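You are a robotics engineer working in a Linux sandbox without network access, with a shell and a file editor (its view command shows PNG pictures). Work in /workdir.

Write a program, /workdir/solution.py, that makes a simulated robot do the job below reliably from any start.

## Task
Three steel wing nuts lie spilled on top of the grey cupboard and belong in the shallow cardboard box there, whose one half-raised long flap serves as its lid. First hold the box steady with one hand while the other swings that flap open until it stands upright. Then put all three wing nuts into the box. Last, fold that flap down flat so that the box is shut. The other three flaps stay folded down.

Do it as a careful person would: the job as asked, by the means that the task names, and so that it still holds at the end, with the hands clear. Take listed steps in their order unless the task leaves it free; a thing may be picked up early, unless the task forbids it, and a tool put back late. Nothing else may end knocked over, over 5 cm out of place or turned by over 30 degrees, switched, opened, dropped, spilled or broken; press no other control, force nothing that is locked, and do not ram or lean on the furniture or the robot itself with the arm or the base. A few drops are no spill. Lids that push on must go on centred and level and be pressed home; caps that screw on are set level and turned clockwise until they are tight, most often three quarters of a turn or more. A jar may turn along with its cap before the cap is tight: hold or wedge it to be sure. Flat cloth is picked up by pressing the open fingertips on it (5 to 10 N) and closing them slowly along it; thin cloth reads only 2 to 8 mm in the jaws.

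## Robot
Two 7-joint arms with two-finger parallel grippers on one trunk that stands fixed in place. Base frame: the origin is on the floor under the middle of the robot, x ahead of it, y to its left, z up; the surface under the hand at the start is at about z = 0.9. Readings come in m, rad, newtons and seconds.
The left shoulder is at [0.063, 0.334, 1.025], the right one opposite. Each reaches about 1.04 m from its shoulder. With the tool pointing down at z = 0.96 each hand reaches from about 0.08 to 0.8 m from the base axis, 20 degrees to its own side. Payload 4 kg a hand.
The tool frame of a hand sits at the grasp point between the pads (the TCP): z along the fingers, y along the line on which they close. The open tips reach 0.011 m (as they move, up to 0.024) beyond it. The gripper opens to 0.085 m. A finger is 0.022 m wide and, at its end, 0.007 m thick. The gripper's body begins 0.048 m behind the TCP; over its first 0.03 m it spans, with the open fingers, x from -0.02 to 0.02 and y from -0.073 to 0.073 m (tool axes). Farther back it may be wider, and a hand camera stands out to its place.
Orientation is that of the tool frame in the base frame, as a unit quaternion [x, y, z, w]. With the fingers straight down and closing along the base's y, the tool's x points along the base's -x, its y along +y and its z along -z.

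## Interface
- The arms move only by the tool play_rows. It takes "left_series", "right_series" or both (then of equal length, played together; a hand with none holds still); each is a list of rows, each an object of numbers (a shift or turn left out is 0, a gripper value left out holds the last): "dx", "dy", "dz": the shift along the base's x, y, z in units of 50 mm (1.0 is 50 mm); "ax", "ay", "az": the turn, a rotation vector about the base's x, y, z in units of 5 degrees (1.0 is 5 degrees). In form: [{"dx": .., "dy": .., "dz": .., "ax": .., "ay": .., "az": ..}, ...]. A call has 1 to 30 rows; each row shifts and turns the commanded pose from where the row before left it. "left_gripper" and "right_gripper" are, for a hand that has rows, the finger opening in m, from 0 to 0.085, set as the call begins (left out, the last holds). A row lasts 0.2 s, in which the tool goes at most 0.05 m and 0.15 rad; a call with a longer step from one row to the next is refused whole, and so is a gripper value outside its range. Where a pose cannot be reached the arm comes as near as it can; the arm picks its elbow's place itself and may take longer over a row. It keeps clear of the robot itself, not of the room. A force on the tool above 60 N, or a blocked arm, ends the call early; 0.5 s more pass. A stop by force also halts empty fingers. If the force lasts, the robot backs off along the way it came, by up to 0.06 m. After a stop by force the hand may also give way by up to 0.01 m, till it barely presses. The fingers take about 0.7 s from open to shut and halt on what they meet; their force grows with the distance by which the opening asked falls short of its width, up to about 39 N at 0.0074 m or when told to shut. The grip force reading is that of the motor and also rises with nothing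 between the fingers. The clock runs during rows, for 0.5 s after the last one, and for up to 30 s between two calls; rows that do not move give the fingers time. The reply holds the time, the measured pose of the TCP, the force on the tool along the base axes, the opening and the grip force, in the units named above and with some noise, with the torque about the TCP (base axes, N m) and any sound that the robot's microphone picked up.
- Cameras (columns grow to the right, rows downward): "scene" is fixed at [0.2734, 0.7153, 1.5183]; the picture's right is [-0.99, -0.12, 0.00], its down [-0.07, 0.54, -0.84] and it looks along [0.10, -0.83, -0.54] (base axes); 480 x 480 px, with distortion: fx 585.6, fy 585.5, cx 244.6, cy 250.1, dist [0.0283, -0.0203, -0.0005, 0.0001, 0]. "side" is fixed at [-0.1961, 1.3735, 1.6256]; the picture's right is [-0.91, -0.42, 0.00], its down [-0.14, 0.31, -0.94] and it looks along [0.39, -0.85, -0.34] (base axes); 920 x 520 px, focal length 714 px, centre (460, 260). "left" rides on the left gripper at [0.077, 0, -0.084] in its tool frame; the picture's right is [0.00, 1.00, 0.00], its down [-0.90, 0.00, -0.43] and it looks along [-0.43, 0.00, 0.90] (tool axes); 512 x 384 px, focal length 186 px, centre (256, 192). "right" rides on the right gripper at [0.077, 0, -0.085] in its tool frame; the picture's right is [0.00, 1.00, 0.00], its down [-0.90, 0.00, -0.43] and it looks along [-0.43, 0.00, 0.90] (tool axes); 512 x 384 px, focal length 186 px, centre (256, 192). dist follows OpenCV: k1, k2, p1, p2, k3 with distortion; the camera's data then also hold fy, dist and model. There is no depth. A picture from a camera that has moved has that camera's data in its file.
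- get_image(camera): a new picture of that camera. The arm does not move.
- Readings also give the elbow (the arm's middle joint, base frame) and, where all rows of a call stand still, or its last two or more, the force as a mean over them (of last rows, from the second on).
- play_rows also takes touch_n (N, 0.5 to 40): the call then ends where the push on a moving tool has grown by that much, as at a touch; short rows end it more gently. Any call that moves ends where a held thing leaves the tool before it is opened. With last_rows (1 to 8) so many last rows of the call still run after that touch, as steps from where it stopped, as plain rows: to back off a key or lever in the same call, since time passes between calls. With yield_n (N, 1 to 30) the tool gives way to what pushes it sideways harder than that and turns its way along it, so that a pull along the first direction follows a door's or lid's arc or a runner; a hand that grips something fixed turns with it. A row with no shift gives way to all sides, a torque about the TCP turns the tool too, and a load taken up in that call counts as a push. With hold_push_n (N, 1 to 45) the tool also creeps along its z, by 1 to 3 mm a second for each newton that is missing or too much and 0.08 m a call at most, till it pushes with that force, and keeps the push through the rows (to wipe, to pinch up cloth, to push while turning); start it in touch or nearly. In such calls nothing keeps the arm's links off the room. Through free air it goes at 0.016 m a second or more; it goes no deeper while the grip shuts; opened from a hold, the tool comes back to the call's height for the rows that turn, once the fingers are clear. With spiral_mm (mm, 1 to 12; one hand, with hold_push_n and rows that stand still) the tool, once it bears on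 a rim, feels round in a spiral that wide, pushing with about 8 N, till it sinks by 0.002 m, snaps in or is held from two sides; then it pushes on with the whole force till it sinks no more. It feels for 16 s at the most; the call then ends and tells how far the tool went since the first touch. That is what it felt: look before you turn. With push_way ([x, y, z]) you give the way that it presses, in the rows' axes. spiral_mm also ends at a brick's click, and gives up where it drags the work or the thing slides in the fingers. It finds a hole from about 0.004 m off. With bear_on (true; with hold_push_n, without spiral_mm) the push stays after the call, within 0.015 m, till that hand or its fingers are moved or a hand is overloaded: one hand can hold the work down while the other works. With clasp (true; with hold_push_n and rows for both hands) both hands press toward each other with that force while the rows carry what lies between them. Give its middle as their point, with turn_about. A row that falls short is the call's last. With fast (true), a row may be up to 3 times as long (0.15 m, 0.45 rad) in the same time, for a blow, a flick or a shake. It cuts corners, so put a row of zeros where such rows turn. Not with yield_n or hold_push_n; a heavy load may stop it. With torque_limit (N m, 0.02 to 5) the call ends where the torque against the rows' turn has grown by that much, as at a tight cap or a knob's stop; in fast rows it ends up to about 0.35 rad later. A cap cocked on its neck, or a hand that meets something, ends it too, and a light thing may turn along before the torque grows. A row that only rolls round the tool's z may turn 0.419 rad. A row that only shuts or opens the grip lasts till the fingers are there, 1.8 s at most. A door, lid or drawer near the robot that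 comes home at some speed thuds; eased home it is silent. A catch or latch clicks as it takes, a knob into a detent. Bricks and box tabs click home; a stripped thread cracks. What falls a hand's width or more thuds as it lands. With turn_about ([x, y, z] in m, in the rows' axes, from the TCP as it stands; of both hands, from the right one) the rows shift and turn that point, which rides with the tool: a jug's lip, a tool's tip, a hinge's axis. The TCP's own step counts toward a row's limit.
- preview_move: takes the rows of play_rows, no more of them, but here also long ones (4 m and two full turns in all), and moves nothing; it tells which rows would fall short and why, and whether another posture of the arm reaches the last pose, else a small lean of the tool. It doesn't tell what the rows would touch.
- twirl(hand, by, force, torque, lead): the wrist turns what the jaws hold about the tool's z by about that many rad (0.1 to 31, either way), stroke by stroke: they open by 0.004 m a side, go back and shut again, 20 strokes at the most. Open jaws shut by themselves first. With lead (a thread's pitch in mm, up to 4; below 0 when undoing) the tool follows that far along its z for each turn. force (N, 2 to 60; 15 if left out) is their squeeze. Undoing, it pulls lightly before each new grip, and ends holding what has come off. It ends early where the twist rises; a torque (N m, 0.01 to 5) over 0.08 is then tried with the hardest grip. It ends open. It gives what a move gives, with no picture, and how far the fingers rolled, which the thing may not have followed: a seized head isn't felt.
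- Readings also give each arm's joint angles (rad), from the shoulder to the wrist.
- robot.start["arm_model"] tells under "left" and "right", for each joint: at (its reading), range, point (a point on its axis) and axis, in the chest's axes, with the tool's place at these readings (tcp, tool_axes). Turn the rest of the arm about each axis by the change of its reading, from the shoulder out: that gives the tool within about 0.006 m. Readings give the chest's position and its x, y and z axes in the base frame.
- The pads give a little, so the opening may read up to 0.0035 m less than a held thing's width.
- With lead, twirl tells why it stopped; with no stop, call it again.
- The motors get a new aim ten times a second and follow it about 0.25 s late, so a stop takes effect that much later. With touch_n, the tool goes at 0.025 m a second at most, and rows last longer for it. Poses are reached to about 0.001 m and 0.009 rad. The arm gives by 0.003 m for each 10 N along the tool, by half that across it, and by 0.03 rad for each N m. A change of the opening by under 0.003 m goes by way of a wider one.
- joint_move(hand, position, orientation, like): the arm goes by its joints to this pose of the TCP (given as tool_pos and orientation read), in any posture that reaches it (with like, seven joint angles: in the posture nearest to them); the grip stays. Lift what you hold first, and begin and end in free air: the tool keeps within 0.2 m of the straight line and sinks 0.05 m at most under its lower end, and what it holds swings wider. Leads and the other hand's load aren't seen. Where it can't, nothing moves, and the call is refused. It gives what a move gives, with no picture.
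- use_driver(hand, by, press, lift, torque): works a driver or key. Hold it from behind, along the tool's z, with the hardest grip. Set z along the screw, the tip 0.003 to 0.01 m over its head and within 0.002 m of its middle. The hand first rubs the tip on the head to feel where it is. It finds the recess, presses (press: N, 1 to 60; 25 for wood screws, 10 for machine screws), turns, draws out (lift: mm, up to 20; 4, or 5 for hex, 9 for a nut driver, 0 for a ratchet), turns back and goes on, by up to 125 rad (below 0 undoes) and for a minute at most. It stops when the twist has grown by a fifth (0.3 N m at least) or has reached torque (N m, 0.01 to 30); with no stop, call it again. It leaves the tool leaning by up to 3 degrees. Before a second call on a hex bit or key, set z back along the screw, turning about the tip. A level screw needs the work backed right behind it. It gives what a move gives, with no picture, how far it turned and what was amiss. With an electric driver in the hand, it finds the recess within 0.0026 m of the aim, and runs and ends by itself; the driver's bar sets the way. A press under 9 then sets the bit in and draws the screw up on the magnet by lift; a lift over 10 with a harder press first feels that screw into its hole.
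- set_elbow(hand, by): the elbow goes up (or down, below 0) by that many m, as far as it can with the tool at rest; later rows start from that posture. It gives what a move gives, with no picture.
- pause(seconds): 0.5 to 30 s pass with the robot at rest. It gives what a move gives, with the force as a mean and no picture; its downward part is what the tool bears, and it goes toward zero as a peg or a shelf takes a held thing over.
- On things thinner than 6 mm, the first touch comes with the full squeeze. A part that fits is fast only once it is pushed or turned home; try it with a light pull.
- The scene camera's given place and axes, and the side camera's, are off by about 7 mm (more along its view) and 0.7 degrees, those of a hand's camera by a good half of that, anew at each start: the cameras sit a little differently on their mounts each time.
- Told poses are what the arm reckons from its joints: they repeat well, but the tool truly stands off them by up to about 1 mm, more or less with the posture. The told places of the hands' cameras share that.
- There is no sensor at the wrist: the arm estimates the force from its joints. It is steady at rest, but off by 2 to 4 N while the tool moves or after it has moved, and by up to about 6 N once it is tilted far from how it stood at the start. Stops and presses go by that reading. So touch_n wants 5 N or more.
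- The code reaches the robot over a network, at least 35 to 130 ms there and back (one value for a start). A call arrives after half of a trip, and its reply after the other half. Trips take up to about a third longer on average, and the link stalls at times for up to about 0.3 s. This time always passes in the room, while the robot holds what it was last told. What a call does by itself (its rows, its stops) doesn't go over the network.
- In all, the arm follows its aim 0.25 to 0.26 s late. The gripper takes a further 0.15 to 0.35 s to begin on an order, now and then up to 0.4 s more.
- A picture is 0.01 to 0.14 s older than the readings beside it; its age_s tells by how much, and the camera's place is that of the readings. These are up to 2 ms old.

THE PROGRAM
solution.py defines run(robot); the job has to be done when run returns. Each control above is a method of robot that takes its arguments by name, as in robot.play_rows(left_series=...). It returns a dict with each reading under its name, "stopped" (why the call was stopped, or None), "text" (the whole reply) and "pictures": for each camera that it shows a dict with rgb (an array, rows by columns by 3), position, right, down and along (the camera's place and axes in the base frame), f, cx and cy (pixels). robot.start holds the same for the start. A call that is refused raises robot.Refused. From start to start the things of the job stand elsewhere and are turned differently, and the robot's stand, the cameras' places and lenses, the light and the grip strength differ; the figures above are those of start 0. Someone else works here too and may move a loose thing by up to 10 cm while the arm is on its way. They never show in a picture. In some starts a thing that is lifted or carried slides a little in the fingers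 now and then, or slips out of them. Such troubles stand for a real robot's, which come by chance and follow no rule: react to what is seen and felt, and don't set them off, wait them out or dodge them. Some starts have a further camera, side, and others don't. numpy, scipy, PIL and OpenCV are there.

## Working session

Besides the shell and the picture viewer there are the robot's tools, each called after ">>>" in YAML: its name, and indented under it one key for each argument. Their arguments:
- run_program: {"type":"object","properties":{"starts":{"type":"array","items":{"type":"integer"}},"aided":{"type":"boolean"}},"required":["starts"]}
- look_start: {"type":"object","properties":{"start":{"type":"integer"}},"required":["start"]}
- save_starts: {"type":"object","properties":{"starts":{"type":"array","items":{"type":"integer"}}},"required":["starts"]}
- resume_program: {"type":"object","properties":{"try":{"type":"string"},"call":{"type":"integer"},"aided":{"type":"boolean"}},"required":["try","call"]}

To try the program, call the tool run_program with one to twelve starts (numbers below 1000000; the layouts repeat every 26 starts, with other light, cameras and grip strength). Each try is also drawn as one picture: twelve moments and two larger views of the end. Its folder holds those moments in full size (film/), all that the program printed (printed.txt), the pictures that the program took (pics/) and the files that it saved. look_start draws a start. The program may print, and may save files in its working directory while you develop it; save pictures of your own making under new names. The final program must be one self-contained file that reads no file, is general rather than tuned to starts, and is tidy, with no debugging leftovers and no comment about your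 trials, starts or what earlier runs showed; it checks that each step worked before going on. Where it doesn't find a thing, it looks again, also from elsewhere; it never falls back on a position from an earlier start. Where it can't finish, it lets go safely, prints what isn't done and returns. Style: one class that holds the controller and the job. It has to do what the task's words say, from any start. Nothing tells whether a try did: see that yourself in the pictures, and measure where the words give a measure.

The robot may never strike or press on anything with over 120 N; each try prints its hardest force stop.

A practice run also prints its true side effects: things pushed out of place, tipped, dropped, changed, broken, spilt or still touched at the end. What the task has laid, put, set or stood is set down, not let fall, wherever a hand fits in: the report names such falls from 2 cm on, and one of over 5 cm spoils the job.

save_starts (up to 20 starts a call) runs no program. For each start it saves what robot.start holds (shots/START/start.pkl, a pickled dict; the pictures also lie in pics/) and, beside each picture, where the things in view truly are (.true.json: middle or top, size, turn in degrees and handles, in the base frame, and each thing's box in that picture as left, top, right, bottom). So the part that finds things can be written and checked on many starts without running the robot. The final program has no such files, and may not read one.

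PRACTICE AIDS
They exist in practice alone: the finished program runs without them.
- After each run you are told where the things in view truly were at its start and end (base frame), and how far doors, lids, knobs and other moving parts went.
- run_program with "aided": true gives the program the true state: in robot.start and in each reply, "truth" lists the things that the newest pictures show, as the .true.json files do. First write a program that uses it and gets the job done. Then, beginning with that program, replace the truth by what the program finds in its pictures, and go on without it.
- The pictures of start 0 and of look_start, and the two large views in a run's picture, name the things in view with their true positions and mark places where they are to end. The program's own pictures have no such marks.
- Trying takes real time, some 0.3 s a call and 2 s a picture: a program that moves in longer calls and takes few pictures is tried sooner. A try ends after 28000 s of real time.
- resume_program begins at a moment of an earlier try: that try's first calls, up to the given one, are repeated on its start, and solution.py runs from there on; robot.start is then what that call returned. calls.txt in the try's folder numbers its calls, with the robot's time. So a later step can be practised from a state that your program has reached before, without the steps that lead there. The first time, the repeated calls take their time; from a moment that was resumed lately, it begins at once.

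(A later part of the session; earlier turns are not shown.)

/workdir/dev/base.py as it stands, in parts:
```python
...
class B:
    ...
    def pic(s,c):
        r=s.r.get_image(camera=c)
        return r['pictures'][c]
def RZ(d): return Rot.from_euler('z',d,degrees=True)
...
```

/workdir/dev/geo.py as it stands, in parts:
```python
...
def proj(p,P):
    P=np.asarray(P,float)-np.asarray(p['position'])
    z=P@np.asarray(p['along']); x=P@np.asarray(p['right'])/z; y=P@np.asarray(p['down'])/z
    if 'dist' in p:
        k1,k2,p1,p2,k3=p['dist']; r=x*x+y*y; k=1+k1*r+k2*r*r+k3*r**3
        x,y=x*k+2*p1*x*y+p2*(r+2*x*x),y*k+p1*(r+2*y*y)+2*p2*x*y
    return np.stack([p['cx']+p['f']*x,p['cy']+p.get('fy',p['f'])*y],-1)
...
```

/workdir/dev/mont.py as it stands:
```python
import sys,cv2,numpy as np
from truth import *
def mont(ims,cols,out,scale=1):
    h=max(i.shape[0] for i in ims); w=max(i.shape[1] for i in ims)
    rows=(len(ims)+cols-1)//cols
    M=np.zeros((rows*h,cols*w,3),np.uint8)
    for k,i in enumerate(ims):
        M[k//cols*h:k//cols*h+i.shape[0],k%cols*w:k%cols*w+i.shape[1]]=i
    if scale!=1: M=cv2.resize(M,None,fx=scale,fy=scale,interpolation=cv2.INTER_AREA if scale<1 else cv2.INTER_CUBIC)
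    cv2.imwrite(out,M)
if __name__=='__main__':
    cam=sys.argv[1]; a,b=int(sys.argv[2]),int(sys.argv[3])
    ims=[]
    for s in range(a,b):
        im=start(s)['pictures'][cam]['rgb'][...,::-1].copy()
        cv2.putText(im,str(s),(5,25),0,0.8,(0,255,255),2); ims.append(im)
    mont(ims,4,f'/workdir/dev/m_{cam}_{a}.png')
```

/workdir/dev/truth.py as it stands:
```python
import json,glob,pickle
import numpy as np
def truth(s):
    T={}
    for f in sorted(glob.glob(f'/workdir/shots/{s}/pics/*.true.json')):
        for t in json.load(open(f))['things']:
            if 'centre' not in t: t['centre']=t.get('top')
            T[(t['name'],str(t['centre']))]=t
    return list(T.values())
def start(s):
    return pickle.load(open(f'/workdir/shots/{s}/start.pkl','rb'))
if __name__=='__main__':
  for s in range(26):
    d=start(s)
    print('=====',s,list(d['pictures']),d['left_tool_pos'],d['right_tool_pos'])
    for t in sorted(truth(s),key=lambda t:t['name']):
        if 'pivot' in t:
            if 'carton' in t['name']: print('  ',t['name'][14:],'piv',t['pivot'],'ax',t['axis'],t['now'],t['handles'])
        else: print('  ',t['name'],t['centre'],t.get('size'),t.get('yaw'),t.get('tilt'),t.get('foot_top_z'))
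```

```bash
cd /workdir/dev; cat > show.py <<'E'
import sys,cv2,numpy as np,glob,json
from mont import mont
def load(f):
    p=json.load(open(f[:-4]+'.json'))
    for k in('position','right','down','along'): p[k]=np.array(p[k])
    p['rgb']=cv2.imread(f)[...,::-1].copy(); return p
if __name__=='__main__':
    run=sys.argv[1]; cols=int(sys.argv[2]); sc=float(sys.argv[3])
    ims=[]
    for n in sys.argv[4:]:
        for f in sorted(glob.glob(f'/workdir/runs/{run}*/pics/{n}*.png')):
            im=np.clip(cv2.imread(f)*1.6,0,255).astype(np.uint8)
            cv2.putText(im,f.split('/')[-1][:-4],(5,18),0,0.6,(0,255,255),1); ims.append(im)
    mont(ims,cols,'/workdir/dev/a.png',sc)
E
python3 show.py 003 3 1.2 002 003 005 009 013 017
```

```text
(no output)
```

View /workdir/dev/a.png

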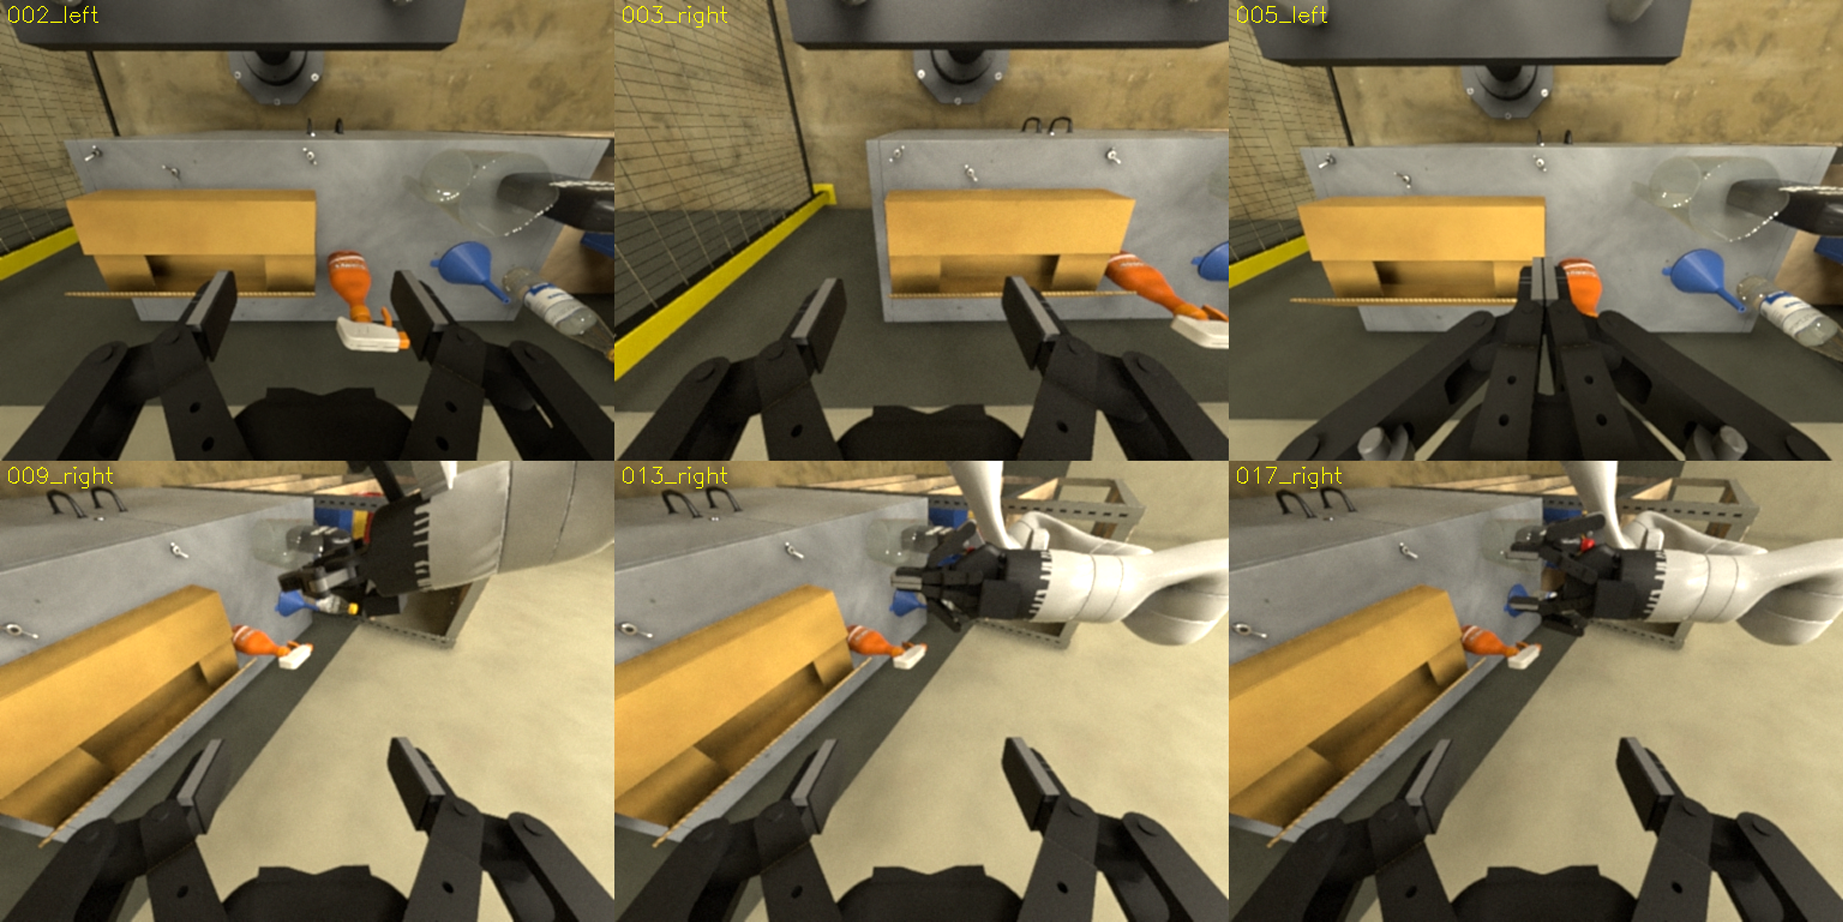

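```bash
cd /workdir/dev; cat > grid.py <<'E'
from show import *; from geo import *; from truth import *
from scipy.spatial.transform import Rotation as Rot
def rect(p,pos,q,plane):
    R=Rot.from_quat(q).as_matrix(); res=0.0004
    a=np.arange(-0.12,0.12,res); z=np.arange(-0.22,0.04,res)
    Z,A=np.meshgrid(z,a,indexing='ij')
    P=np.array(pos)+A[...,None]*R[:,plane]+Z[...,None]*R[:,2]
    uv=proj(p,P).astype(np.float32)
    im=cv2.remap(p['rgb'],uv[...,0]-.5,uv[...,1]-.5,cv2.INTER_CUBIC)[...,::-1]
    im=(255*(im/255.)**0.5).astype(np.uint8).copy()
    for v in range(-120,121,20):
        c=int((v/1000+0.12)/res); cv2.line(im,(c,0),(c,999),(0,200,0),1); cv2.putText(im,str(v),(c+2,12),0,0.4,(0,0,255))
    for v in range(-220,41,20):
        c=int((v/1000+0.22)/res); cv2.line(im,(0,c),(999,c),(0,200,0),1); cv2.putText(im,str(v),(0,c-2),0,0.4,(0,0,255))
    return im
d=start(10)
ims=[rect(d['pictures']['side'],d['left_tool_pos'],d['left_orientation'],0)]
r='/workdir/runs/003_start10/pics/'
ims.append(rect(load(r+'014_side.png'),[0.3578, 0.1006, 1.1994],[0.696, 0.693, -0.136, 0.128],1))
ims.append(rect(load(r+'018_side.png'),[0.3578, 0.1006, 1.1994],[0.696, 0.693, -0.136, 0.128],1))
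mont(ims,3,'a.png')
E
python3 grid.py
```

```text
(no output)
```

View /workdir/dev/a.png

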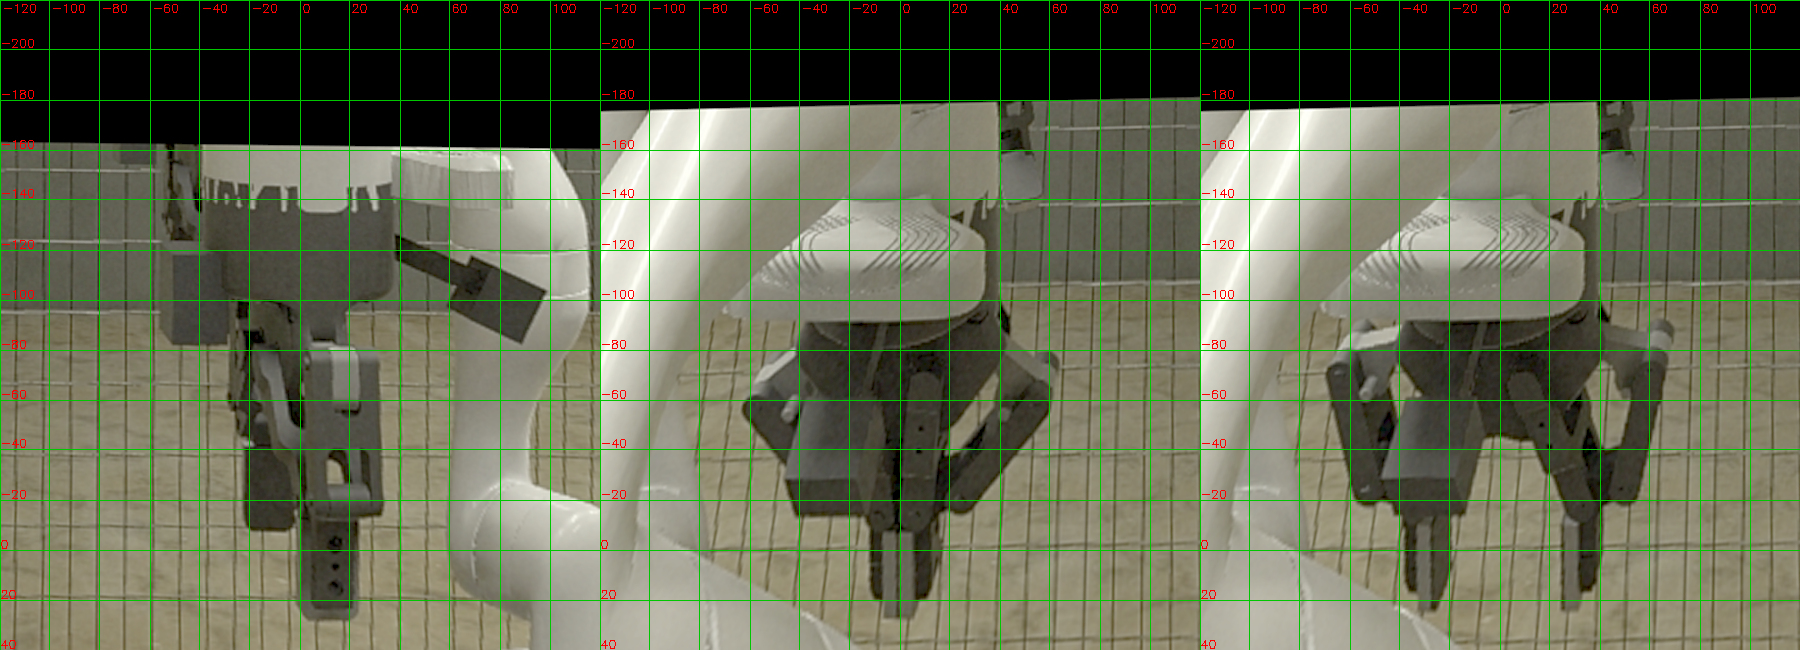

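```bash
cd /workdir; cat > dev/base.py <<'E'
import numpy as np, pickle
from scipy.spatial.transform import Rotation as Rot
DOWN=Rot.from_quat([0,1,0,0])
def RZ(d): return Rot.from_euler('z',d,degrees=True)
def RY(d): return Rot.from_euler('y',d,degrees=True)
def RX(d): return Rot.from_euler('x',d,degrees=True)
class B:
    def __init__(s,robot):
        s.r=robot; s.last=robot.start
    def pose(s,h): return np.array(s.last[h+'_tool_pos'],float),Rot.from_quat(s.last[h+'_orientation'])
    def show(s,tag='',hs=('left','right')):
        r=s.last
        T={t['name']:t for t in r.get('truth',[]) if 'top' not in t}
        print(tag,'t',r['t'],'stop',r['stopped'],[T[k]['now'] for k in sorted(T) if 'flap' in k],T.get('sample carton',{}).get('centre'),T.get('sample carton',{}).get('yaw'))
        for h in hs:
            print('   ',h,r[h+'_tool_pos'],'F',r[h+'_wrist_force'],'w',r[h+'_gripper_width'],r[h+'_grasp_force'],r[h+'_joint angles'])
    def rows(s,h,way,step=0.04,turn=0.12):
        p0,R0=s.pose(h); out=[]
        for p,R in way:
            n=max(1,int(np.ceil(np.linalg.norm(np.array(p)-p0)/step)),int(np.ceil((R*R0.inv()).magnitude()/turn)))
            d=(np.array(p)-p0)/n/0.05; w=np.degrees((R*R0.inv()).as_rotvec())/n/5
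            out+=[dict(dx=d[0],dy=d[1],dz=d[2],ax=w[0],ay=w[1],az=w[2])]*n
            p0,R0=np.array(p,float),R
        return out
    def go(s,h,way,step=0.04,turn=0.12,g=None,still=0,**kw):
        rows=s.rows(h,way,step,turn)+[dict(dx=0)]*still
        while rows:
            a={h+'_series':rows[:30]}; rows=rows[30:]
            if g is not None:a[h+'_gripper']=g
            s.last=s.r.play_rows(**a,**kw)
            if s.last['stopped']: break
        return s.last
    def pic(s,c):
        r=s.r.get_image(camera=c)
        return r['pictures'][c]
E
cat dev/base.py > solution.py; cat >> solution.py <<'E'
def run(robot):
    b=B(robot)
    box=[t for t in robot.start['truth'] if t['name']=='sample carton' and 'centre' in t][0]
    c=np.array(box['centre']); c[2]=0.9; Rb=RZ(box['yaw']-90)
    W=lambda *v: c+Rb.apply(v)
    b.go('right',[([0.40,-0.28,1.2],DOWN)],g=0.0)
    th=40; w=0.04
    R=Rb*RY(-th)*RZ(90)*DOWN; z=R.apply([0,0,1])
    mid=W(-0.105+w*np.cos(np.radians(th))/2-0.002,0.11,0.08-w*np.sin(np.radians(th))/2)
    tcp=mid-0.021*z
    b.go('left',[(tcp+[-0.03,0,0.12],R),(tcp+[0,0,0.02],R)],g=w); b.show('pre')
    b.go('left',[(tcp+[0,0,-0.015],R)],step=0.004,touch_n=6); b.show('touch'); print(b.last['text'][-300:])
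    b.go('left',[],still=6,g=w-0.008,hold_push_n=12,push_way=[0,0,-1],bear_on=True); b.show('hold'); print(b.last['text'])
    b.pic('left');b.pic('side');b.pic('scene')
    R=Rb*RY(-45)*DOWN; z=R.apply([0,0,1])
    def lid(a,off,R,tip,rho=0.08,y=-0.1):
        a=np.radians(a)
        return W(0.103-rho*np.sin(a)+off*np.cos(a),y,0.077+rho*np.cos(a)+off*np.sin(a))-R.apply(tip),R
    tip=[-0.011,0,0.024]
    p,_=lid(45,-0.014,R,tip)
    b.go('right',[(p-0.08*z,R),(p,R)]); b.show('under')
    for a0,a1 in((45,20),(20,0),(0,-5),(-5,-10),(-10,-20)):
        b.go('right',[lid(a,-0.002,R,tip) for a in np.linspace(a0,a1,6)],still=3); b.show('pushed %d'%a1)
        if a1<=0:
            b.go('right',[lid(a,-0.002,R,tip) for a in np.linspace(a1,25,4)],still=3); b.show('back',())
            b.last=robot.pause(seconds=5); b.show('wait',())
    b.pic('right');b.pic('side');b.pic('scene')
    p,_=b.pose('right')
    R=Rb*RY(-30)*DOWN; tip=[0.011,0,0.024]
    b.go('right',[(p+[0,0,0.08],R)])
    pl,Rl=b.pose('left')
    b.go('left',[(pl+[-0.02,0,0.04],Rl),(pl+[-0.05,0.05,0.2],Rl)],g=0.05); b.show('free')
    a0=[t['now'] for t in b.last['truth'] if 'front flap' in t['name']][0]
    p,_=lid(a0,0.025,R,tip,rho=0.075)
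    b.go('right',[(p+[0,0,0.06],R),(p,R)]); b.show('behind')
    for a0,a1 in((a0,45),(45,80),(80,90),(90,95),(95,100)):
        b.go('right',[lid(a,0.002,R,tip,rho=0.075) for a in np.linspace(a0,a1,8)],still=3,touch_n=25); b.show('closed %d'%a1,('right',))
        if a1>=80:
            b.go('right',[lid(a,0.002,R,tip,rho=0.075) for a in np.linspace(a1,60,4)],still=3); b.show('back',())
            b.last=robot.pause(seconds=5); b.show('wait',())
    b.pic('right');b.pic('side');b.pic('scene')
    b.last=robot.pause(seconds=30); b.show('wait',())
E
```

```text
(no output)
```

>>> run_program:
  starts: [10]
  aided: true

```text
start 10: the program ran to its end; ended at 142 s after 44 calls; force stops 0; side effects: none; picture: runs/004_start10/film.png
truly, at the start (base frame, m): sample carton middle [0.542, -0.05, 0.937], turned 90.0 degrees; sample carton front flap middle [0.611, -0.05, 1.011], turned to 45.0 degrees (shut 90.0, open 0.0); wing nut middle [0.368, -0.243, 0.91], turned -47.0 degrees; sample carton top [0.542, -0.05, 0.908], turned 90.0 degrees; wing nut middle [0.403, -0.107, 0.91], turned -141.0 degrees; wing nut middle [0.373, 0.152, 0.91], turned 39.0 degrees; sample carton right flap middle [0.542, 0.113, 0.972], turned to 89.4 degrees (shut 90.0, open 0.0); sample carton back flap middle [0.486, -0.05, 0.982], turned to 84.0 degrees (shut 90.0, open 0.0); glue remover spray trigger middle [0.602, 0.271, 1.08], turned to -0.0 degrees (shut 0.0, open 20.0); sample carton left flap middle [0.542, -0.213, 0.972], turned to 89.4 degrees (shut 90.0, open 0.0); glue remover spray middle [0.602, 0.24, 1.012], turned -90.0 degrees; measuring jug middle [0.412, 0.4, 0.972], turned -90.0 degrees
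truly, at the end (base frame, m): sample carton middle [0.542, -0.05, 0.937], turned 90.0 degrees; sample carton front flap middle [0.597, -0.051, 0.977], turned to 90.6 degrees (shut 90.0, open 0.0); wing nut middle [0.368, -0.243, 0.91], turned -47.0 degrees; sample carton top [0.542, -0.05, 0.908], turned 90.0 degrees; wing nut middle [0.403, -0.107, 0.91], turned -141.0 degrees; wing nut middle [0.373, 0.152, 0.91], turned 39.0 degrees; sample carton left flap middle [0.541, -0.213, 0.972], turned to 90.2 degrees (shut 90.0, open 0.0); sample carton back flap middle [0.486, -0.05, 0.977], turned to 90.4 degrees (shut 90.0, open 0.0); sample carton right flap middle [0.542, 0.113, 0.972], turned to 90.2 degrees (shut 90.0, open 0.0); glue remover spray trigger middle [0.602, 0.271, 1.08], turned to -0.0 degrees (shut 0.0, open 20.0); glue remover spray middle [0.602, 0.24, 1.012], turned -90.0 degrees; measuring jug middle [0.412, 0.4, 0.972], turned -90.0 degrees
truly, parts that move: sample carton front flap turns from 90 (shut) to 0 (open) degrees: 45 at the start, -18.9 to 90.7 on the way, 90.6 at the end; sample carton right flap turns from 90 (shut) to 0 (open) degrees: 89.4 at the start, 89.4 to 90.2 on the way, 90.2 at the end; sample carton back flap turns from 90 (shut) to 0 (open) degrees: 84 at the start, 84 to 90.6 on the way, 90.4 at the end; glue remover spray trigger turns from 0 (shut) to 20 (open) degrees: -0 at the start, -0 to -0 on the way, -0 at the end; sample carton left flap turns from 90 (shut) to 0 (open) degrees: 89.4 at the start, 89.4 to 90.2 on the way, 90.2 at the end
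22] F [-1.4, 0.9, -1.0] w 0.0 18.1 [0.323, 0.323, -0.176, 1.726, 0.846, 0.52, 2.046]
back t 50.3 stop None [90.6, -18.9, 90.0, 90.0] [0.543, -0.05, 0.937] 90.0
wait t 55.8 stop None [90.6, -18.8, 90.0, 90.0] [0.543, -0.05, 0.937] 90.0
free t 59.3 stop None [90.6, -18.8, 90.0, 90.0] [0.543, -0.05, 0.937] 90.0
    left [0.3859, 0.11, 1.1763] F [-1.2, -1.1, -0.6] w 0.05 0.0 [0.641, -0.147, -0.33, 1.799, 0.581, 1.114, 0.429]
    right [0.585, -0.1504, 1.1378] F [0.4, 2.0, -0.5] w 0.0 18.4 [0.112, 0.271, -0.456, 1.41, 0.426, 1.058, 2.484]
behind t 60.9 stop None [90.6, -16.5, 90.0, 90.0] [0.543, -0.05, 0.937] 90.0
    left [0.3863, 0.1099, 1.1759] F [-0.5, -1.4, -0.2] w 0.05 0.1 [0.641, -0.145, -0.332, 1.799, 0.585, 1.115, 0.424]
    right [0.6907, -0.1497, 1.066] F [0.4, 0.5, 0.1] w 0.0 18.1 [0.131, 0.529, -0.403, 1.265, 0.524, 0.944, 2.487]
closed 45 t 66.3 stop None [90.5, 46.0, 90.0, 90.0] [0.543, -0.05, 0.937] 90.0
    right [0.5902, -0.1505, 1.0577] F [0.0, 1.7, -0.1] w 0.0 13.0 [0.126, 0.323, -0.429, 1.599, 0.51, 0.841, 2.368]
closed 80 t 69.4 stop None [90.5, 80.1, 89.9, 89.9] [0.543, -0.05, 0.937] 90.0
    right [0.5695, -0.1501, 1.0185] F [0.9, 0.1, -0.3] w 0.0 18.5 [0.152, 0.311, -0.405, 1.752, 0.578, 0.705, 2.264]
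back t 71.4 stop None [90.5, 80.1, 89.9, 89.9] [0.543, -0.05, 0.937] 90.0
wait t 76.9 stop None [90.5, 80.1, 89.9, 89.9] [0.543, -0.05, 0.937] 90.0
closed 90 t 80.5 stop None [90.5, 90.2, 89.9, 89.9] [0.543, -0.05, 0.937] 90.0
    right [0.5678, -0.1504, 1.0049] F [-0.5, 0.8, 1.0] w 0.0 12.9 [0.171, 0.323, -0.389, 1.784, 0.62, 0.674, 2.217]
back t 82.5 stop None [90.4, 90.4, 89.9, 89.9] [0.543, -0.05, 0.937] 90.0
wait t 88.0 stop None [90.4, 90.4, 89.9, 89.9] [0.543, -0.05, 0.937] 90.0
closed 95 t 92.1 stop None [90.4, 90.7, 90.1, 90.1] [0.543, -0.05, 0.937] 90.0
    right [0.567, -0.1494, 1.0042] F [-2.8, -1.7, 7.3] w 0.0 13.8 [0.168, 0.325, -0.394, 1.784, 0.618, 0.674, 2.21]
back t 94.1 stop None [90.4, 90.6, 90.1, 90.1] [0.543, -0.05, 0.937] 90.0
wait t 99.6 stop None [90.4, 90.6, 90.1, 90.1] [0.543, -0.05, 0.937] 90.0
closed 100 t 103.8 stop None [90.4, 90.7, 90.1, 90.1] [0.543, -0.05, 0.937] 90.0
    right [0.5693, -0.1499, 1.0039] F [-3.1, -1.8, 17.1] w 0.0 13.2 [0.171, 0.325, -0.389, 1.791, 0.639, 0.658, 2.189]
back t 105.7 stop None [90.4, 90.6, 90.2, 90.2] [0.542, -0.05, 0.937] 90.0
wait t 111.2 stop None [90.4, 90.6, 90.2, 90.2] [0.542, -0.05, 0.937] 90.0
wait t 142.0 stop None [90.4, 90.6, 90.2, 90.2] [0.542, -0.05, 0.937] 90.0
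```

```bash
cd /workdir; head -75 runs/004_start10/printed.txt | cut -c1-200 | grep -v chest
```

```text
pre t 5.8 stop None [84.0, 45.0, 89.4, 89.4] [0.542, -0.05, 0.937] 90.0
    left [0.4364, 0.0593, 1.0024] F [-0.6, -0.7, 0.0] w 0.0404 0.0 [0.693, 0.213, -0.346, 2.049, 1.031, 0.78, -0.173]
    right [0.3999, -0.2806, 1.2004] F [-0.9, 1.0, 0.7] w 0.0 18.0 [0.293, 0.082, 0.171, 1.278, -0.01, 1.782, 3.014]
touch t 8.0 stop stopped in row 8 (left hand): the force on the tool changed by as much as was asked; the commanded pose now lies on the row's line, as far along as the tool got [90.6, 45.0, 90.0, 90.
    left [0.4365, 0.0596, 0.981] F [0.4, -0.5, 1.6] w 0.0408 1.4 [0.723, 0.25, -0.325, 2.101, 1.143, 0.747, -0.314]
    right [0.3999, -0.2806, 1.2003] F [-0.7, -0.1, 0.5] w 0.0 18.2 [0.293, 0.082, 0.171, 1.278, -0.01, 1.782, 3.014]
z of: [3.491, -2.793]
heard: thud
stopped in row 8 (left hand): the force on the tool changed by as much as was asked; the commanded pose now lies on the row's line, as far along as the tool got
hold t 10.5 stop None [90.6, 45.0, 90.0, 90.0] [0.543, -0.05, 0.937] 90.0
    left [0.4368, 0.0596, 0.9831] F [-1.5, 1.2, 10.7] w 0.0352 6.7 [0.719, 0.244, -0.325, 2.101, 1.141, 0.744, -0.312]
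    right [0.3998, -0.2806, 1.2004] F [-1.0, -0.1, 0.4] w 0.0 18.4 [0.293, 0.082, 0.171, 1.278, -0.01, 1.782, 3.014]
t: 10.5
left_tool_pos: [0.4368, 0.0596, 0.9831]
left_orientation: [0.664, -0.662, 0.249, -0.244]
left_wrist_force: [-1.5, 1.2, 10.7]
left_mean force: [-1.83, 1.41, 11.59]
left_still pressing with: 12
left_moment: [-0.14, -0.33, 0.06]
left_gripper_width: 0.0352
left_grasp_force: 6.7
left_joint angles: [0.719, 0.244, -0.325, 2.101, 1.141, 0.744, -0.312]
left_elbow: [0.1389, 0.2689, 1.434]
right_tool_pos: [0.3998, -0.2806, 1.2004]
right_orientation: [0.001, 1.0, -0.002, 0.0]
right_wrist_force: [-1.0, -0.1, 0.4]
right_mean force: [-0.84, -0.19, 0.37]
right_moment: [0.09, -0.01, 0.12]
right_gripper_width: 0.0
right_grasp_force: 18.4
right_joint angles: [0.293, 0.082, 0.171, 1.278, -0.01, 1.782, 3.014]
right_elbow: [0.0959, -0.3249, 1.4438]
left joints allow a turn about the tool's z of: [3.491, -2.793]
under t 13.7 stop None [90.6, 45.0, 90.0, 90.0] [0.543, -0.05, 0.937] 90.0
    left [0.4368, 0.0595, 0.9829] F [-1.4, 0.2, 12.1] w 0.0352 6.7 [0.721, 0.244, -0.325, 2.105, 1.148, 0.742, -0.319]
    right [0.5532, -0.15, 1.0316] F [-1.7, 0.1, -0.6] w 0.0 18.4 [0.49, 0.188, -0.103, 2.025, 1.096, 0.48, 1.667]
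pushed 20 t 16.0 stop None [90.6, 20.0, 90.0, 90.0] [0.543, -0.05, 0.937] 90.0
    left [0.4368, 0.0595, 0.9829] F [-1.1, 0.1, 11.7] w 0.0352 7.4 [0.721, 0.244, -0.325, 2.105, 1.148, 0.742, -0.319]
    right [0.5916, -0.1491, 1.0612] F [0.3, 0.4, -0.7] w 0.0 18.5 [0.405, 0.218, -0.143, 1.874, 0.911, 0.515, 1.918]
pushed 0 t 18.4 stop None [90.6, 0.4, 90.0, 90.0] [0.543, -0.05, 0.937] 90.0
    left [0.4369, 0.0595, 0.9829] F [-1.0, 0.1, 12.0] w 0.0352 6.9 [0.721, 0.244, -0.325, 2.105, 1.148, 0.742, -0.321]
    right [0.6181, -0.1508, 1.0663] F [-1.1, -0.5, -1.9] w 0.0 18.1 [0.351, 0.26, -0.161, 1.798, 0.845, 0.513, 2.018]
back t 20.3 stop None [90.6, 0.2, 90.0, 90.0] [0.543, -0.05, 0.937] 90.0
wait t 25.9 stop None [90.6, 0.2, 90.0, 90.0] [0.543, -0.05, 0.937] 90.0
pushed -5 t 28.2 stop None [90.6, -4.3, 90.0, 90.0] [0.543, -0.05, 0.937] 90.0
    left [0.437, 0.0594, 0.9829] F [-0.2, -0.3, 11.7] w 0.0352 6.0 [0.721, 0.244, -0.323, 2.105, 1.15, 0.742, -0.323]
    right [0.6252, -0.1497, 1.0666] F [-0.8, 0.2, -1.3] w 0.0 13.2 [0.351, 0.276, -0.161, 1.778, 0.855, 0.52, 2.018]
back t 30.2 stop None [90.6, -4.3, 90.0, 90.0] [0.543, -0.05, 0.937] 90.0
wait t 35.7 stop None [90.6, -4.3, 90.0, 90.0] [0.543, -0.05, 0.937] 90.0
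pushed -10 t 38.3 stop None [90.6, -9.3, 90.0, 90.0] [0.543, -0.05, 0.937] 90.0
    left [0.4371, 0.0593, 0.9829] F [-1.1, 0.5, 12.5] w 0.0348 6.7 [0.723, 0.244, -0.323, 2.105, 1.152, 0.744, -0.323]
    right [0.6323, -0.1499, 1.0663] F [-0.1, 0.3, -2.0] w 0.0 13.2 [0.335, 0.291, -0.173, 1.754, 0.843, 0.525, 2.037]
back t 40.2 stop None [90.6, -9.3, 90.0, 90.0] [0.543, -0.05, 0.937] 90.0
wait t 45.8 stop None [90.6, -9.3, 90.0, 90.0] [0.543, -0.05, 0.937] 90.0
pushed -20 t 48.3 stop None [90.6, -18.8, 90.0, 90.0] [0.543, -0.05, 0.937] 90.0
    left [0.4372, 0.0592, 0.9829] F [-1.3, 0.8, 11.7] w 0.0348 6.7 [0.723, 0.244, -0.323, 2.105, 1.152, 0.744, -0.325]
    right [0.6452, -0.1493, 1.0622] F [-1.4, 0.9, -1.0] w 0.0 18.1 [0.323, 0.323, -0.176, 1.726, 0.846, 0.52, 2.046]
back t 50.3 stop None [90.6, -18.9, 90.0, 90.0] [0.543, -0.05, 0.937] 90.0
wait t 55.8 stop None [90.6, -18.8, 90.0, 90.0] [0.543, -0.05, 0.937] 90.0
free t 59.3 stop None [90.6, -18.8, 90.0, 90.0] [0.543, -0.05, 0.937] 90.0
    left [0.3859, 0.11, 1.1763] F [-1.2, -1.1, -0.6] w 0.05 0.0 [0.641, -0.147, -0.33, 1.799, 0.581, 1.114, 0.429]
    right [0.585, -0.1504, 1.1378] F [0.4, 2.0, -0.5] w 0.0 18.4 [0.112, 0.271, -0.456, 1.41, 0.426, 1.058, 2.484]
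behind t 60.9 stop None [90.6, -16.5, 90.0, 90.0] [0.543, -0.05, 0.937] 90.0
    left [0.3863, 0.1099, 1.1759] F [-0.5, -1.4, -0.2] w 0.05 0.1 [0.641, -0.145, -0.332, 1.799, 0.585, 1.115, 0.424]
    right [0.6907, -0.1497, 1.066] F [0.4, 0.5, 0.1] w 0.0 18.1 [0.131, 0.529, -0.403, 1.265, 0.524, 0.944, 2.487]
closed 45 t 66.3 stop None [90.5, 46.0, 90.0, 90.0] [0.543, -0.05, 0.937] 90.0
    right [0.5902, -0.1505, 1.0577] F [0.0, 1.7, -0.1] w 0.0 13.0 [0.126, 0.323, -0.429, 1.599, 0.51, 0.841, 2.368]
closed 80 t 69.4 stop None [90.5, 80.1, 89.9, 89.9] [0.543, -0.05, 0.937] 90.0
    right [0.5695, -0.1501, 1.0185] F [0.9, 0.1, -0.3] w 0.0 18.5 [0.152, 0.311, -0.405, 1.752, 0.578, 0.705, 2.264]
back t 71.4 stop None [90.5, 80.1, 89.9, 89.9] [0.543, -0.05, 0.937] 90.0
wait t 76.9 stop None [90.5, 80.1, 89.9, 89.9] [0.543, -0.05, 0.937] 90.0
```

View /workdir/runs/004_start10/film.png

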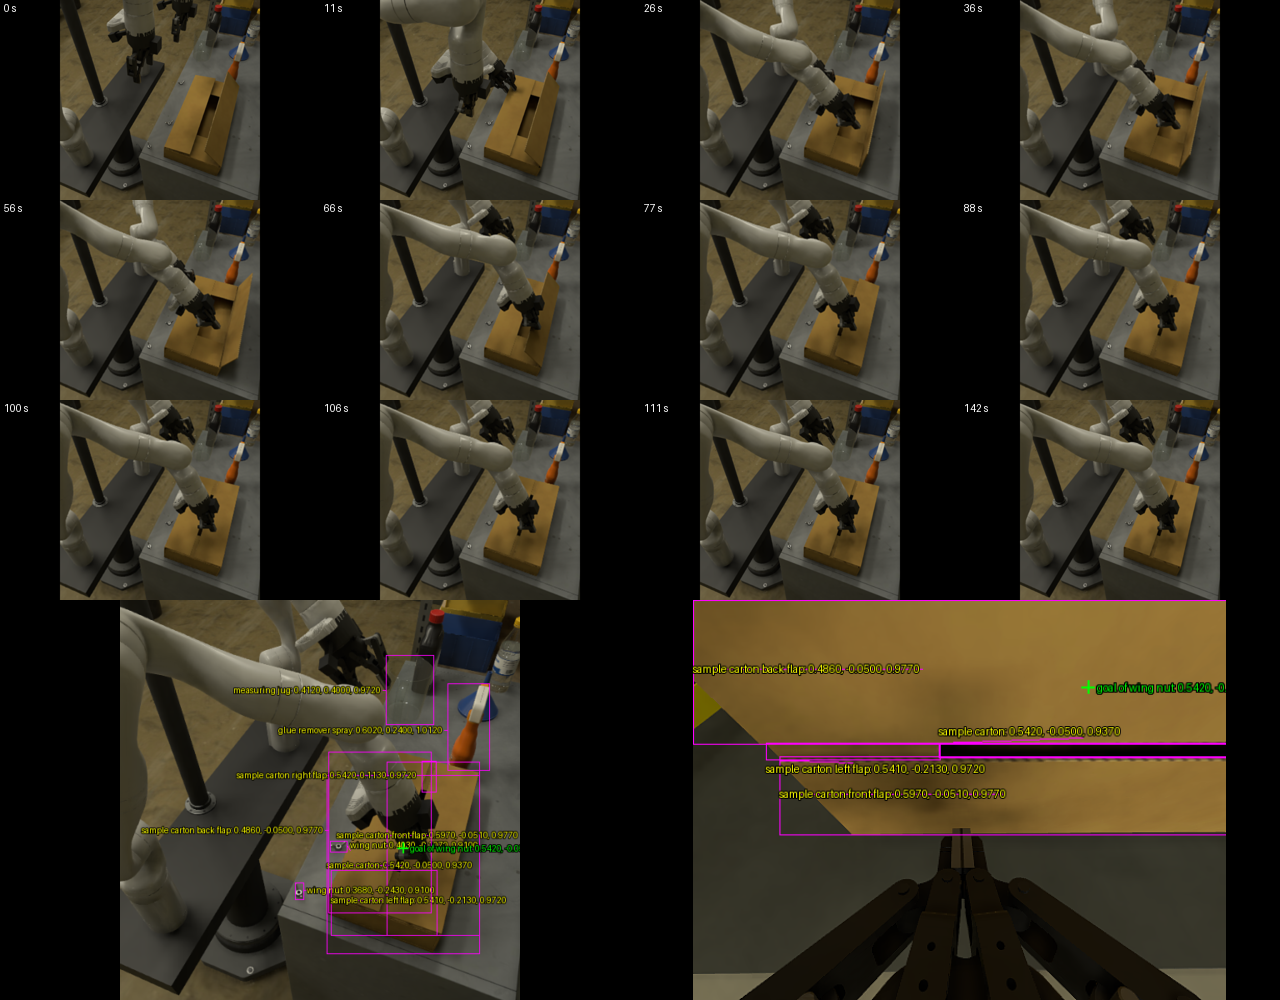

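```bash
cd /workdir/dev; python3 - <<'E'
from truth import *; from geo import *; from mont import mont
ims=[]
for s in (0,4,5,8,13,21):
    p=start(s)['pictures']['left']
    rgb=cv2.GaussianBlur(p['rgb'].astype(np.float32),(0,0),1.5)+2
    L=np.log(rgb)
    yb=(L[...,0]+L[...,1])/2-L[...,2]
    uv=proj(p,[[0.4,0.0,0.9]])[0].astype(int)
    ref=np.median(yb[uv[1]-10:uv[1]+10,uv[0]-40:uv[0]+40])
    a=cv2.applyColorMap(np.clip((yb-ref+0.1)/0.4*255,0,255).astype(np.uint8),cv2.COLORMAP_JET)
    b=cv2.applyColorMap(np.clip((yb-ref)/1.5*255,0,255).astype(np.uint8),cv2.COLORMAP_JET)
    ims.append(np.vstack([a[60:340],b[60:340]]))
mont(ims,3,'a.png')
E
```

```text
(no output)
```

View /workdir/dev/a.png

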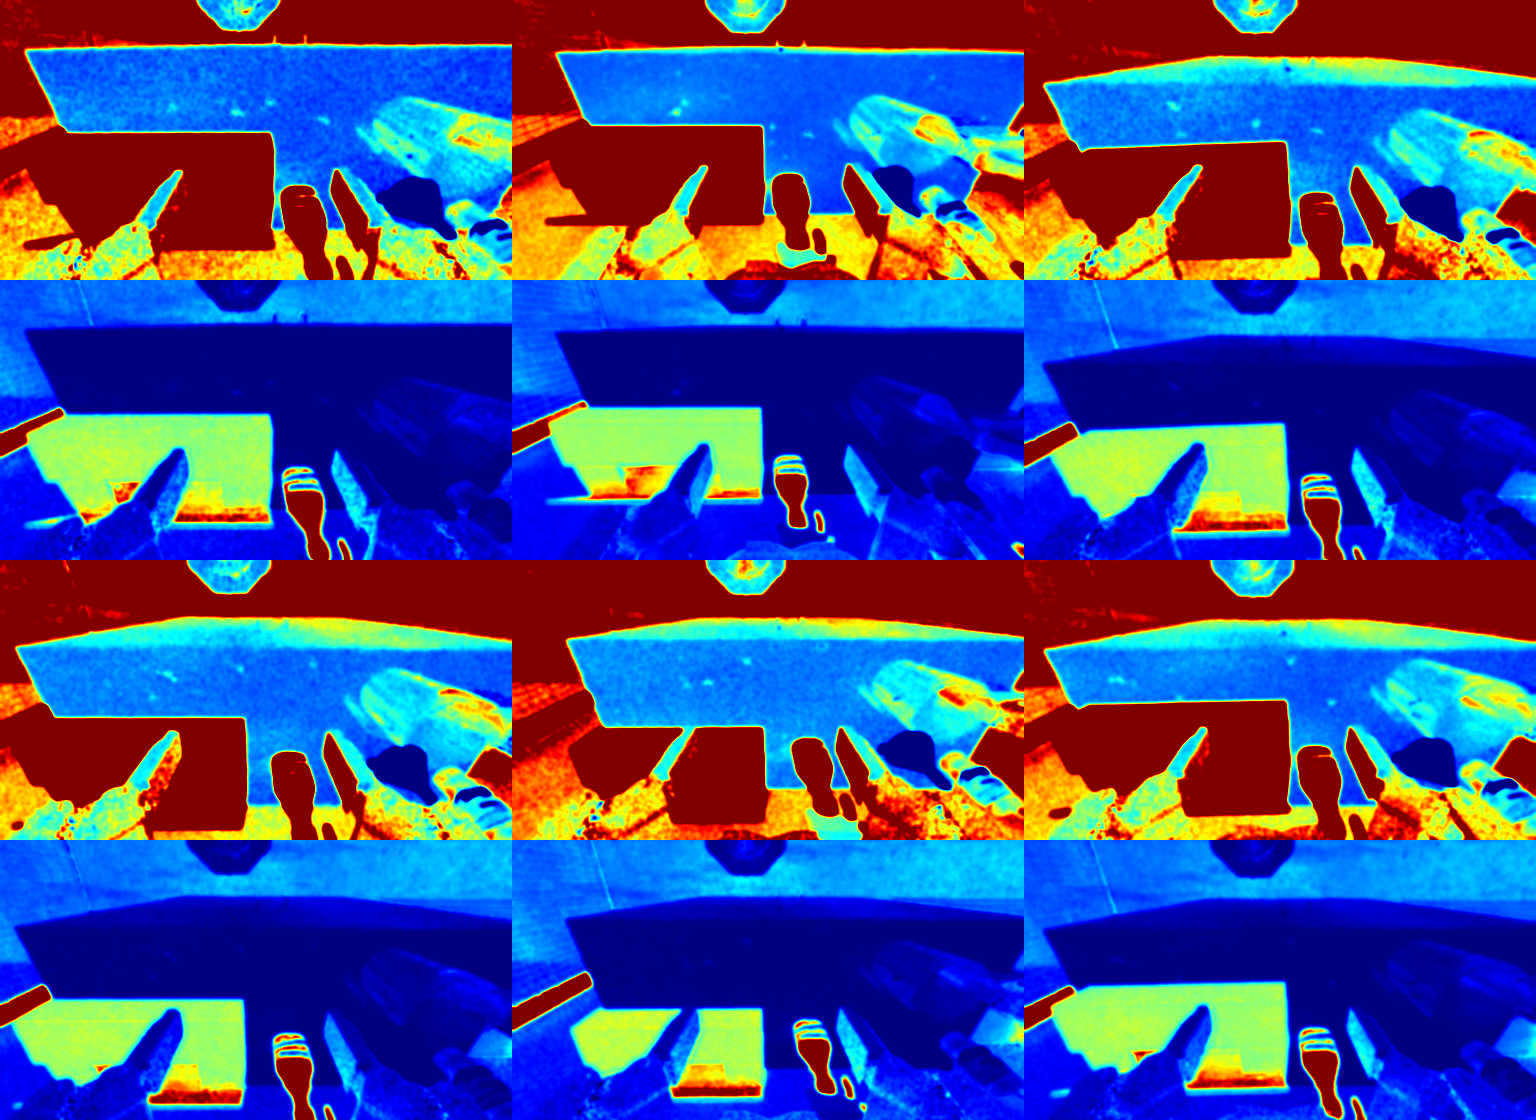

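```bash
cd /workdir/dev; cat > fit0.py <<'E'
from truth import *; from geo import *; from mont import mont
from scipy.optimize import minimize
import time
def chroma(p):
    L=np.log(cv2.GaussianBlur(p['rgb'].astype(np.float32),(0,0),0.8)+2)
    c=np.dstack([(L[...,0]+L[...,1])/2-L[...,2],L[...,0]-L[...,1]])
    X,Y=np.meshgrid(np.arange(.35,.65,.01),np.arange(-.25,.3,.01))
    uv=proj(p,np.stack([X,Y,X*0+.9],-1)).reshape(-1,2).astype(int)
    ok=(uv>=0).all(1)&(uv<[512,384]).all(1); uv=uv[ok]
    s=c[uv[:,1],uv[:,0]]; l=L[uv[:,1],uv[:,0],1]
    g=(s[:,0]<0.25)&(l>np.log(45))
    ref=np.median(s[g],0)
    return c-ref,L[...,1],ref,np.exp(np.median(l[g]))
def boxw(b,P):
    c,s=np.cos(b[2]),np.sin(b[2]); P=np.asarray(P)
    return P@np.array([[c,s,0],[-s,c,0],[0,0,1]])+[b[0],b[1],.9]
def parts(b,lid):
    body=[[x,y,z] for x in(-.105,.105) for y in(-.2125,.2125) for z in(0,.077)]
    out=[body]
    for sg,a in((1,lid),(-1,np.radians(84))):
        out.append([[sg*(.103-r*np.sin(a)+t*np.cos(a)),y,.077+r*np.cos(a)+t*np.sin(a)] for r in(0,.096) for t in(-.002,.002) for y in(-.21,.21)])
    return [boxw(b,q) for q in out]
def render(p,b,lid):
    m=np.zeros((384,512),np.uint8)
    for q in parts(b,lid):
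        cv2.fillConvexPoly(m,cv2.convexHull(((proj(p,q)-.5)*16).astype(np.int32)),255,cv2.LINE_AA,4)
    return m
if __name__=='__main__':
  E=[]
  for s in range(40):
    d=start(s); T=truth(s); t=[t for t in T if t['name']=='sample carton' and t.get('foot_top_z')][0]
    tb=np.array([*t['centre'][:2],np.radians(t['yaw']-90)])
    row=[]
    for cam in('left','right'):
        p=d['pictures'][cam]; c,l,ref,lum=chroma(p)
        m=render(p,tb,np.radians(45))>0
        mi=cv2.erode(m.astype(np.uint8),np.ones((7,7)))>0
        v=c[mi&(l>np.log(50))]
        fl=c[70:95,330:480].reshape(-1,2)
        if s<10: print(s,cam,'ref',ref.round(2),'lum',round(lum),'card',np.percentile(v[:,0],[10,50,95]).round(2),np.percentile(v[:,1],[10,50,95]).round(2),'floor',np.percentile(fl[:,0],[50,99]).round(2),np.median(fl[:,1]).round(2))
        # nut offsets
        g=np.log(p['rgb'].astype(np.float32).mean(2)+2)
        bg=np.log(cv2.medianBlur(p['rgb'].mean(2).astype(np.uint8),21)+2.)
        en=np.abs(g-bg); offs=[]
        for n in T:
            if n['name']!='wing nut': continue
            uv=proj(p,np.array(n['centre'])-[0,0,.003]); u,v=uv.astype(int)
            if not(130<u<380 and 20<v<215): continue
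            w=np.maximum(en[v-12:v+13,u-13:u+14]-.12,0)
            if w.sum()==0: continue
            yy,xx=np.mgrid[v-12:v+13,u-13:u+14]
            q=np.array([(w*xx).sum(),(w*yy).sum()])/w.sum()+.5
            ray=p['along']+p['right']*(q[0]-p['cx'])/p['f']+p['down']*(q[1]-p['cy'])/p['f']
            P=p['position']+ray*(.907-p['position'][2])/ray[2]
            offs.append(P[:2]-n['centre'][:2])
        if offs: E.append(np.median(offs,0))
  E=np.array(E)*1000; print(E.mean(0),E.std(0),np.abs(E).max(0),len(E))
  from scipy.spatial.transform import Rotation as Rot
  P=[Rot.from_quat(start(s)[c+'_orientation']).inv().apply(start(s)['pictures'][c]['position']-start(s)[c+'_tool_pos']) for s in range(40) for c in('left','right')]
  print(np.mean(P,0),np.std(P,0))
E
python3 fit0.py
```

```text
0 left ref [0.11 0.02] lum 88 card [0.74 0.8  0.88] [0.22 0.24 0.27] floor [0.44 0.51] 0.13
0 right ref [ 0.05 -0.02] lum 94 card [0.76 0.8  0.9 ] [0.23 0.24 0.28] floor [0.43 0.48] 0.13
1 left ref [ 0.07 -0.01] lum 95 card [0.74 0.78 0.83] [0.23 0.24 0.26] floor [0.42 0.49] 0.13
1 right ref [0.08 0.01] lum 94 card [0.76 0.8  0.88] [0.23 0.24 0.28] floor [0.44 0.65] 0.13
2 left ref [ 0.05 -0.03] lum 80 card [0.66 0.82 0.87] [0.22 0.25 0.27] floor [0.45 0.5 ] 0.14
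2 right ref [ 0.06 -0.02] lum 103 card [0.63 0.8  0.94] [0.21 0.25 0.3 ] floor [0.41 0.48] 0.13
3 left ref [0.06 0.02] lum 84 card [0.73 0.79 0.86] [0.22 0.24 0.27] floor [0.44 0.51] 0.13
3 right ref [0.06 0.01] lum 104 card [0.71 0.77 0.86] [0.22 0.23 0.27] floor [0.01 0.47] 0.0
4 left ref [0.12 0.03] lum 87 card [0.74 0.8  0.84] [0.22 0.24 0.26] floor [0.44 0.5 ] 0.13
4 right ref [ 0.11 -0.  ] lum 82 card [0.7  0.81 0.86] [0.22 0.24 0.27] floor [0.03 0.58] 0.02
5 left ref [0.1  0.02] lum 79 card [0.75 0.81 0.87] [0.23 0.24 0.27] floor [0.44 0.5 ] 0.13
5 right ref [0.1  0.02] lum 107 card [0.71 0.79 0.94] [0.22 0.24 0.29] floor [0.42 0.49] 0.13
6 left ref [0.08 0.  ] lum 101 card [0.75 0.79 0.85] [0.23 0.24 0.26] floor [0.43 0.48] 0.13
6 right ref [0.11 0.02] lum 93 card [0.63 0.8  0.89] [0.21 0.24 0.28] floor [0.43 0.5 ] 0.13
7 left ref [0.14 0.05] lum 87 card [0.72 0.81 0.86] [0.22 0.24 0.27] floor [0.44 0.5 ] 0.13
7 right ref [0.12 0.03] lum 107 card [0.74 0.8  0.95] [0.22 0.24 0.3 ] floor [0.43 0.48] 0.13
8 left ref [-0.02 -0.06] lum 82 card [0.72 0.8  0.85] [0.23 0.25 0.27] floor [0.44 0.5 ] 0.13
8 right ref [ 0.02 -0.05] lum 104 card [0.68 0.79 0.92] [0.22 0.25 0.29] floor [0.42 0.48] 0.13
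9 left ref [ 0.07 -0.01] lum 91 card [0.74 0.81 0.88] [0.23 0.24 0.27] floor [-0.    0.01] -0.0
9 right ref [0.1  0.02] lum 90 card [0.77 0.81 0.89] [0.23 0.24 0.27] floor [0.44 0.49] 0.13
[-0.77406206  0.16863143] [3.6127025 3.5853219] [10.76421587 10.62125337] 80
[ 7.67879045e-02  7.03746807e-06 -8.43534587e-02] [0.00071199 0.00056704 0.0007235 ]
```

```bash
cd /workdir/dev; cat > fing.py <<'E'
from truth import *; from geo import *; from mont import mont
from scipy.spatial.transform import Rotation as Rot
def pad_edges(sg,w=0.0852,th=0.0065,tip=0.011,ln=0.0375,hx=0.011):
    a,b=sg*w/2,sg*(w/2+th)
    return [([hx,a,tip],[hx,a,tip-ln]),([hx,b,tip],[hx,b,tip-ln]),([hx,a,tip],[hx,b,tip]),([hx,a,tip],[-hx,a,tip]),([-hx,a,tip],[-hx,a,tip-ln]),([hx,a,tip-ln],[hx,b,tip-ln]),([hx,a,tip-ln],[-hx,a,tip-ln])]
if __name__=='__main__':
  ims=[]
  for s,c in((0,'left'),(2,'right'),(5,'left'),(9,'right')):
    d=start(s); p=d['pictures'][c]; R=Rot.from_quat(d[c+'_orientation']); t=np.array(d[c+'_tool_pos'])
    k=4
    im=cv2.resize((255*(p['rgb'][...,::-1]/255.)**0.55).astype(np.uint8),None,fx=k,fy=k,interpolation=cv2.INTER_CUBIC)
    for sg in(1,-1):
        for a,b in pad_edges(sg):
            uv=(proj(p,t+R.apply([a,b]))*k).astype(int); cv2.line(im,tuple(uv[0]),tuple(uv[1]),(0,255,0),1)
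    ims.append(im[210*k:310*k,125*k:390*k])
  mont(ims,2,'a.png',0.9)
E
python3 fing.py
```

```text
(no output)
```

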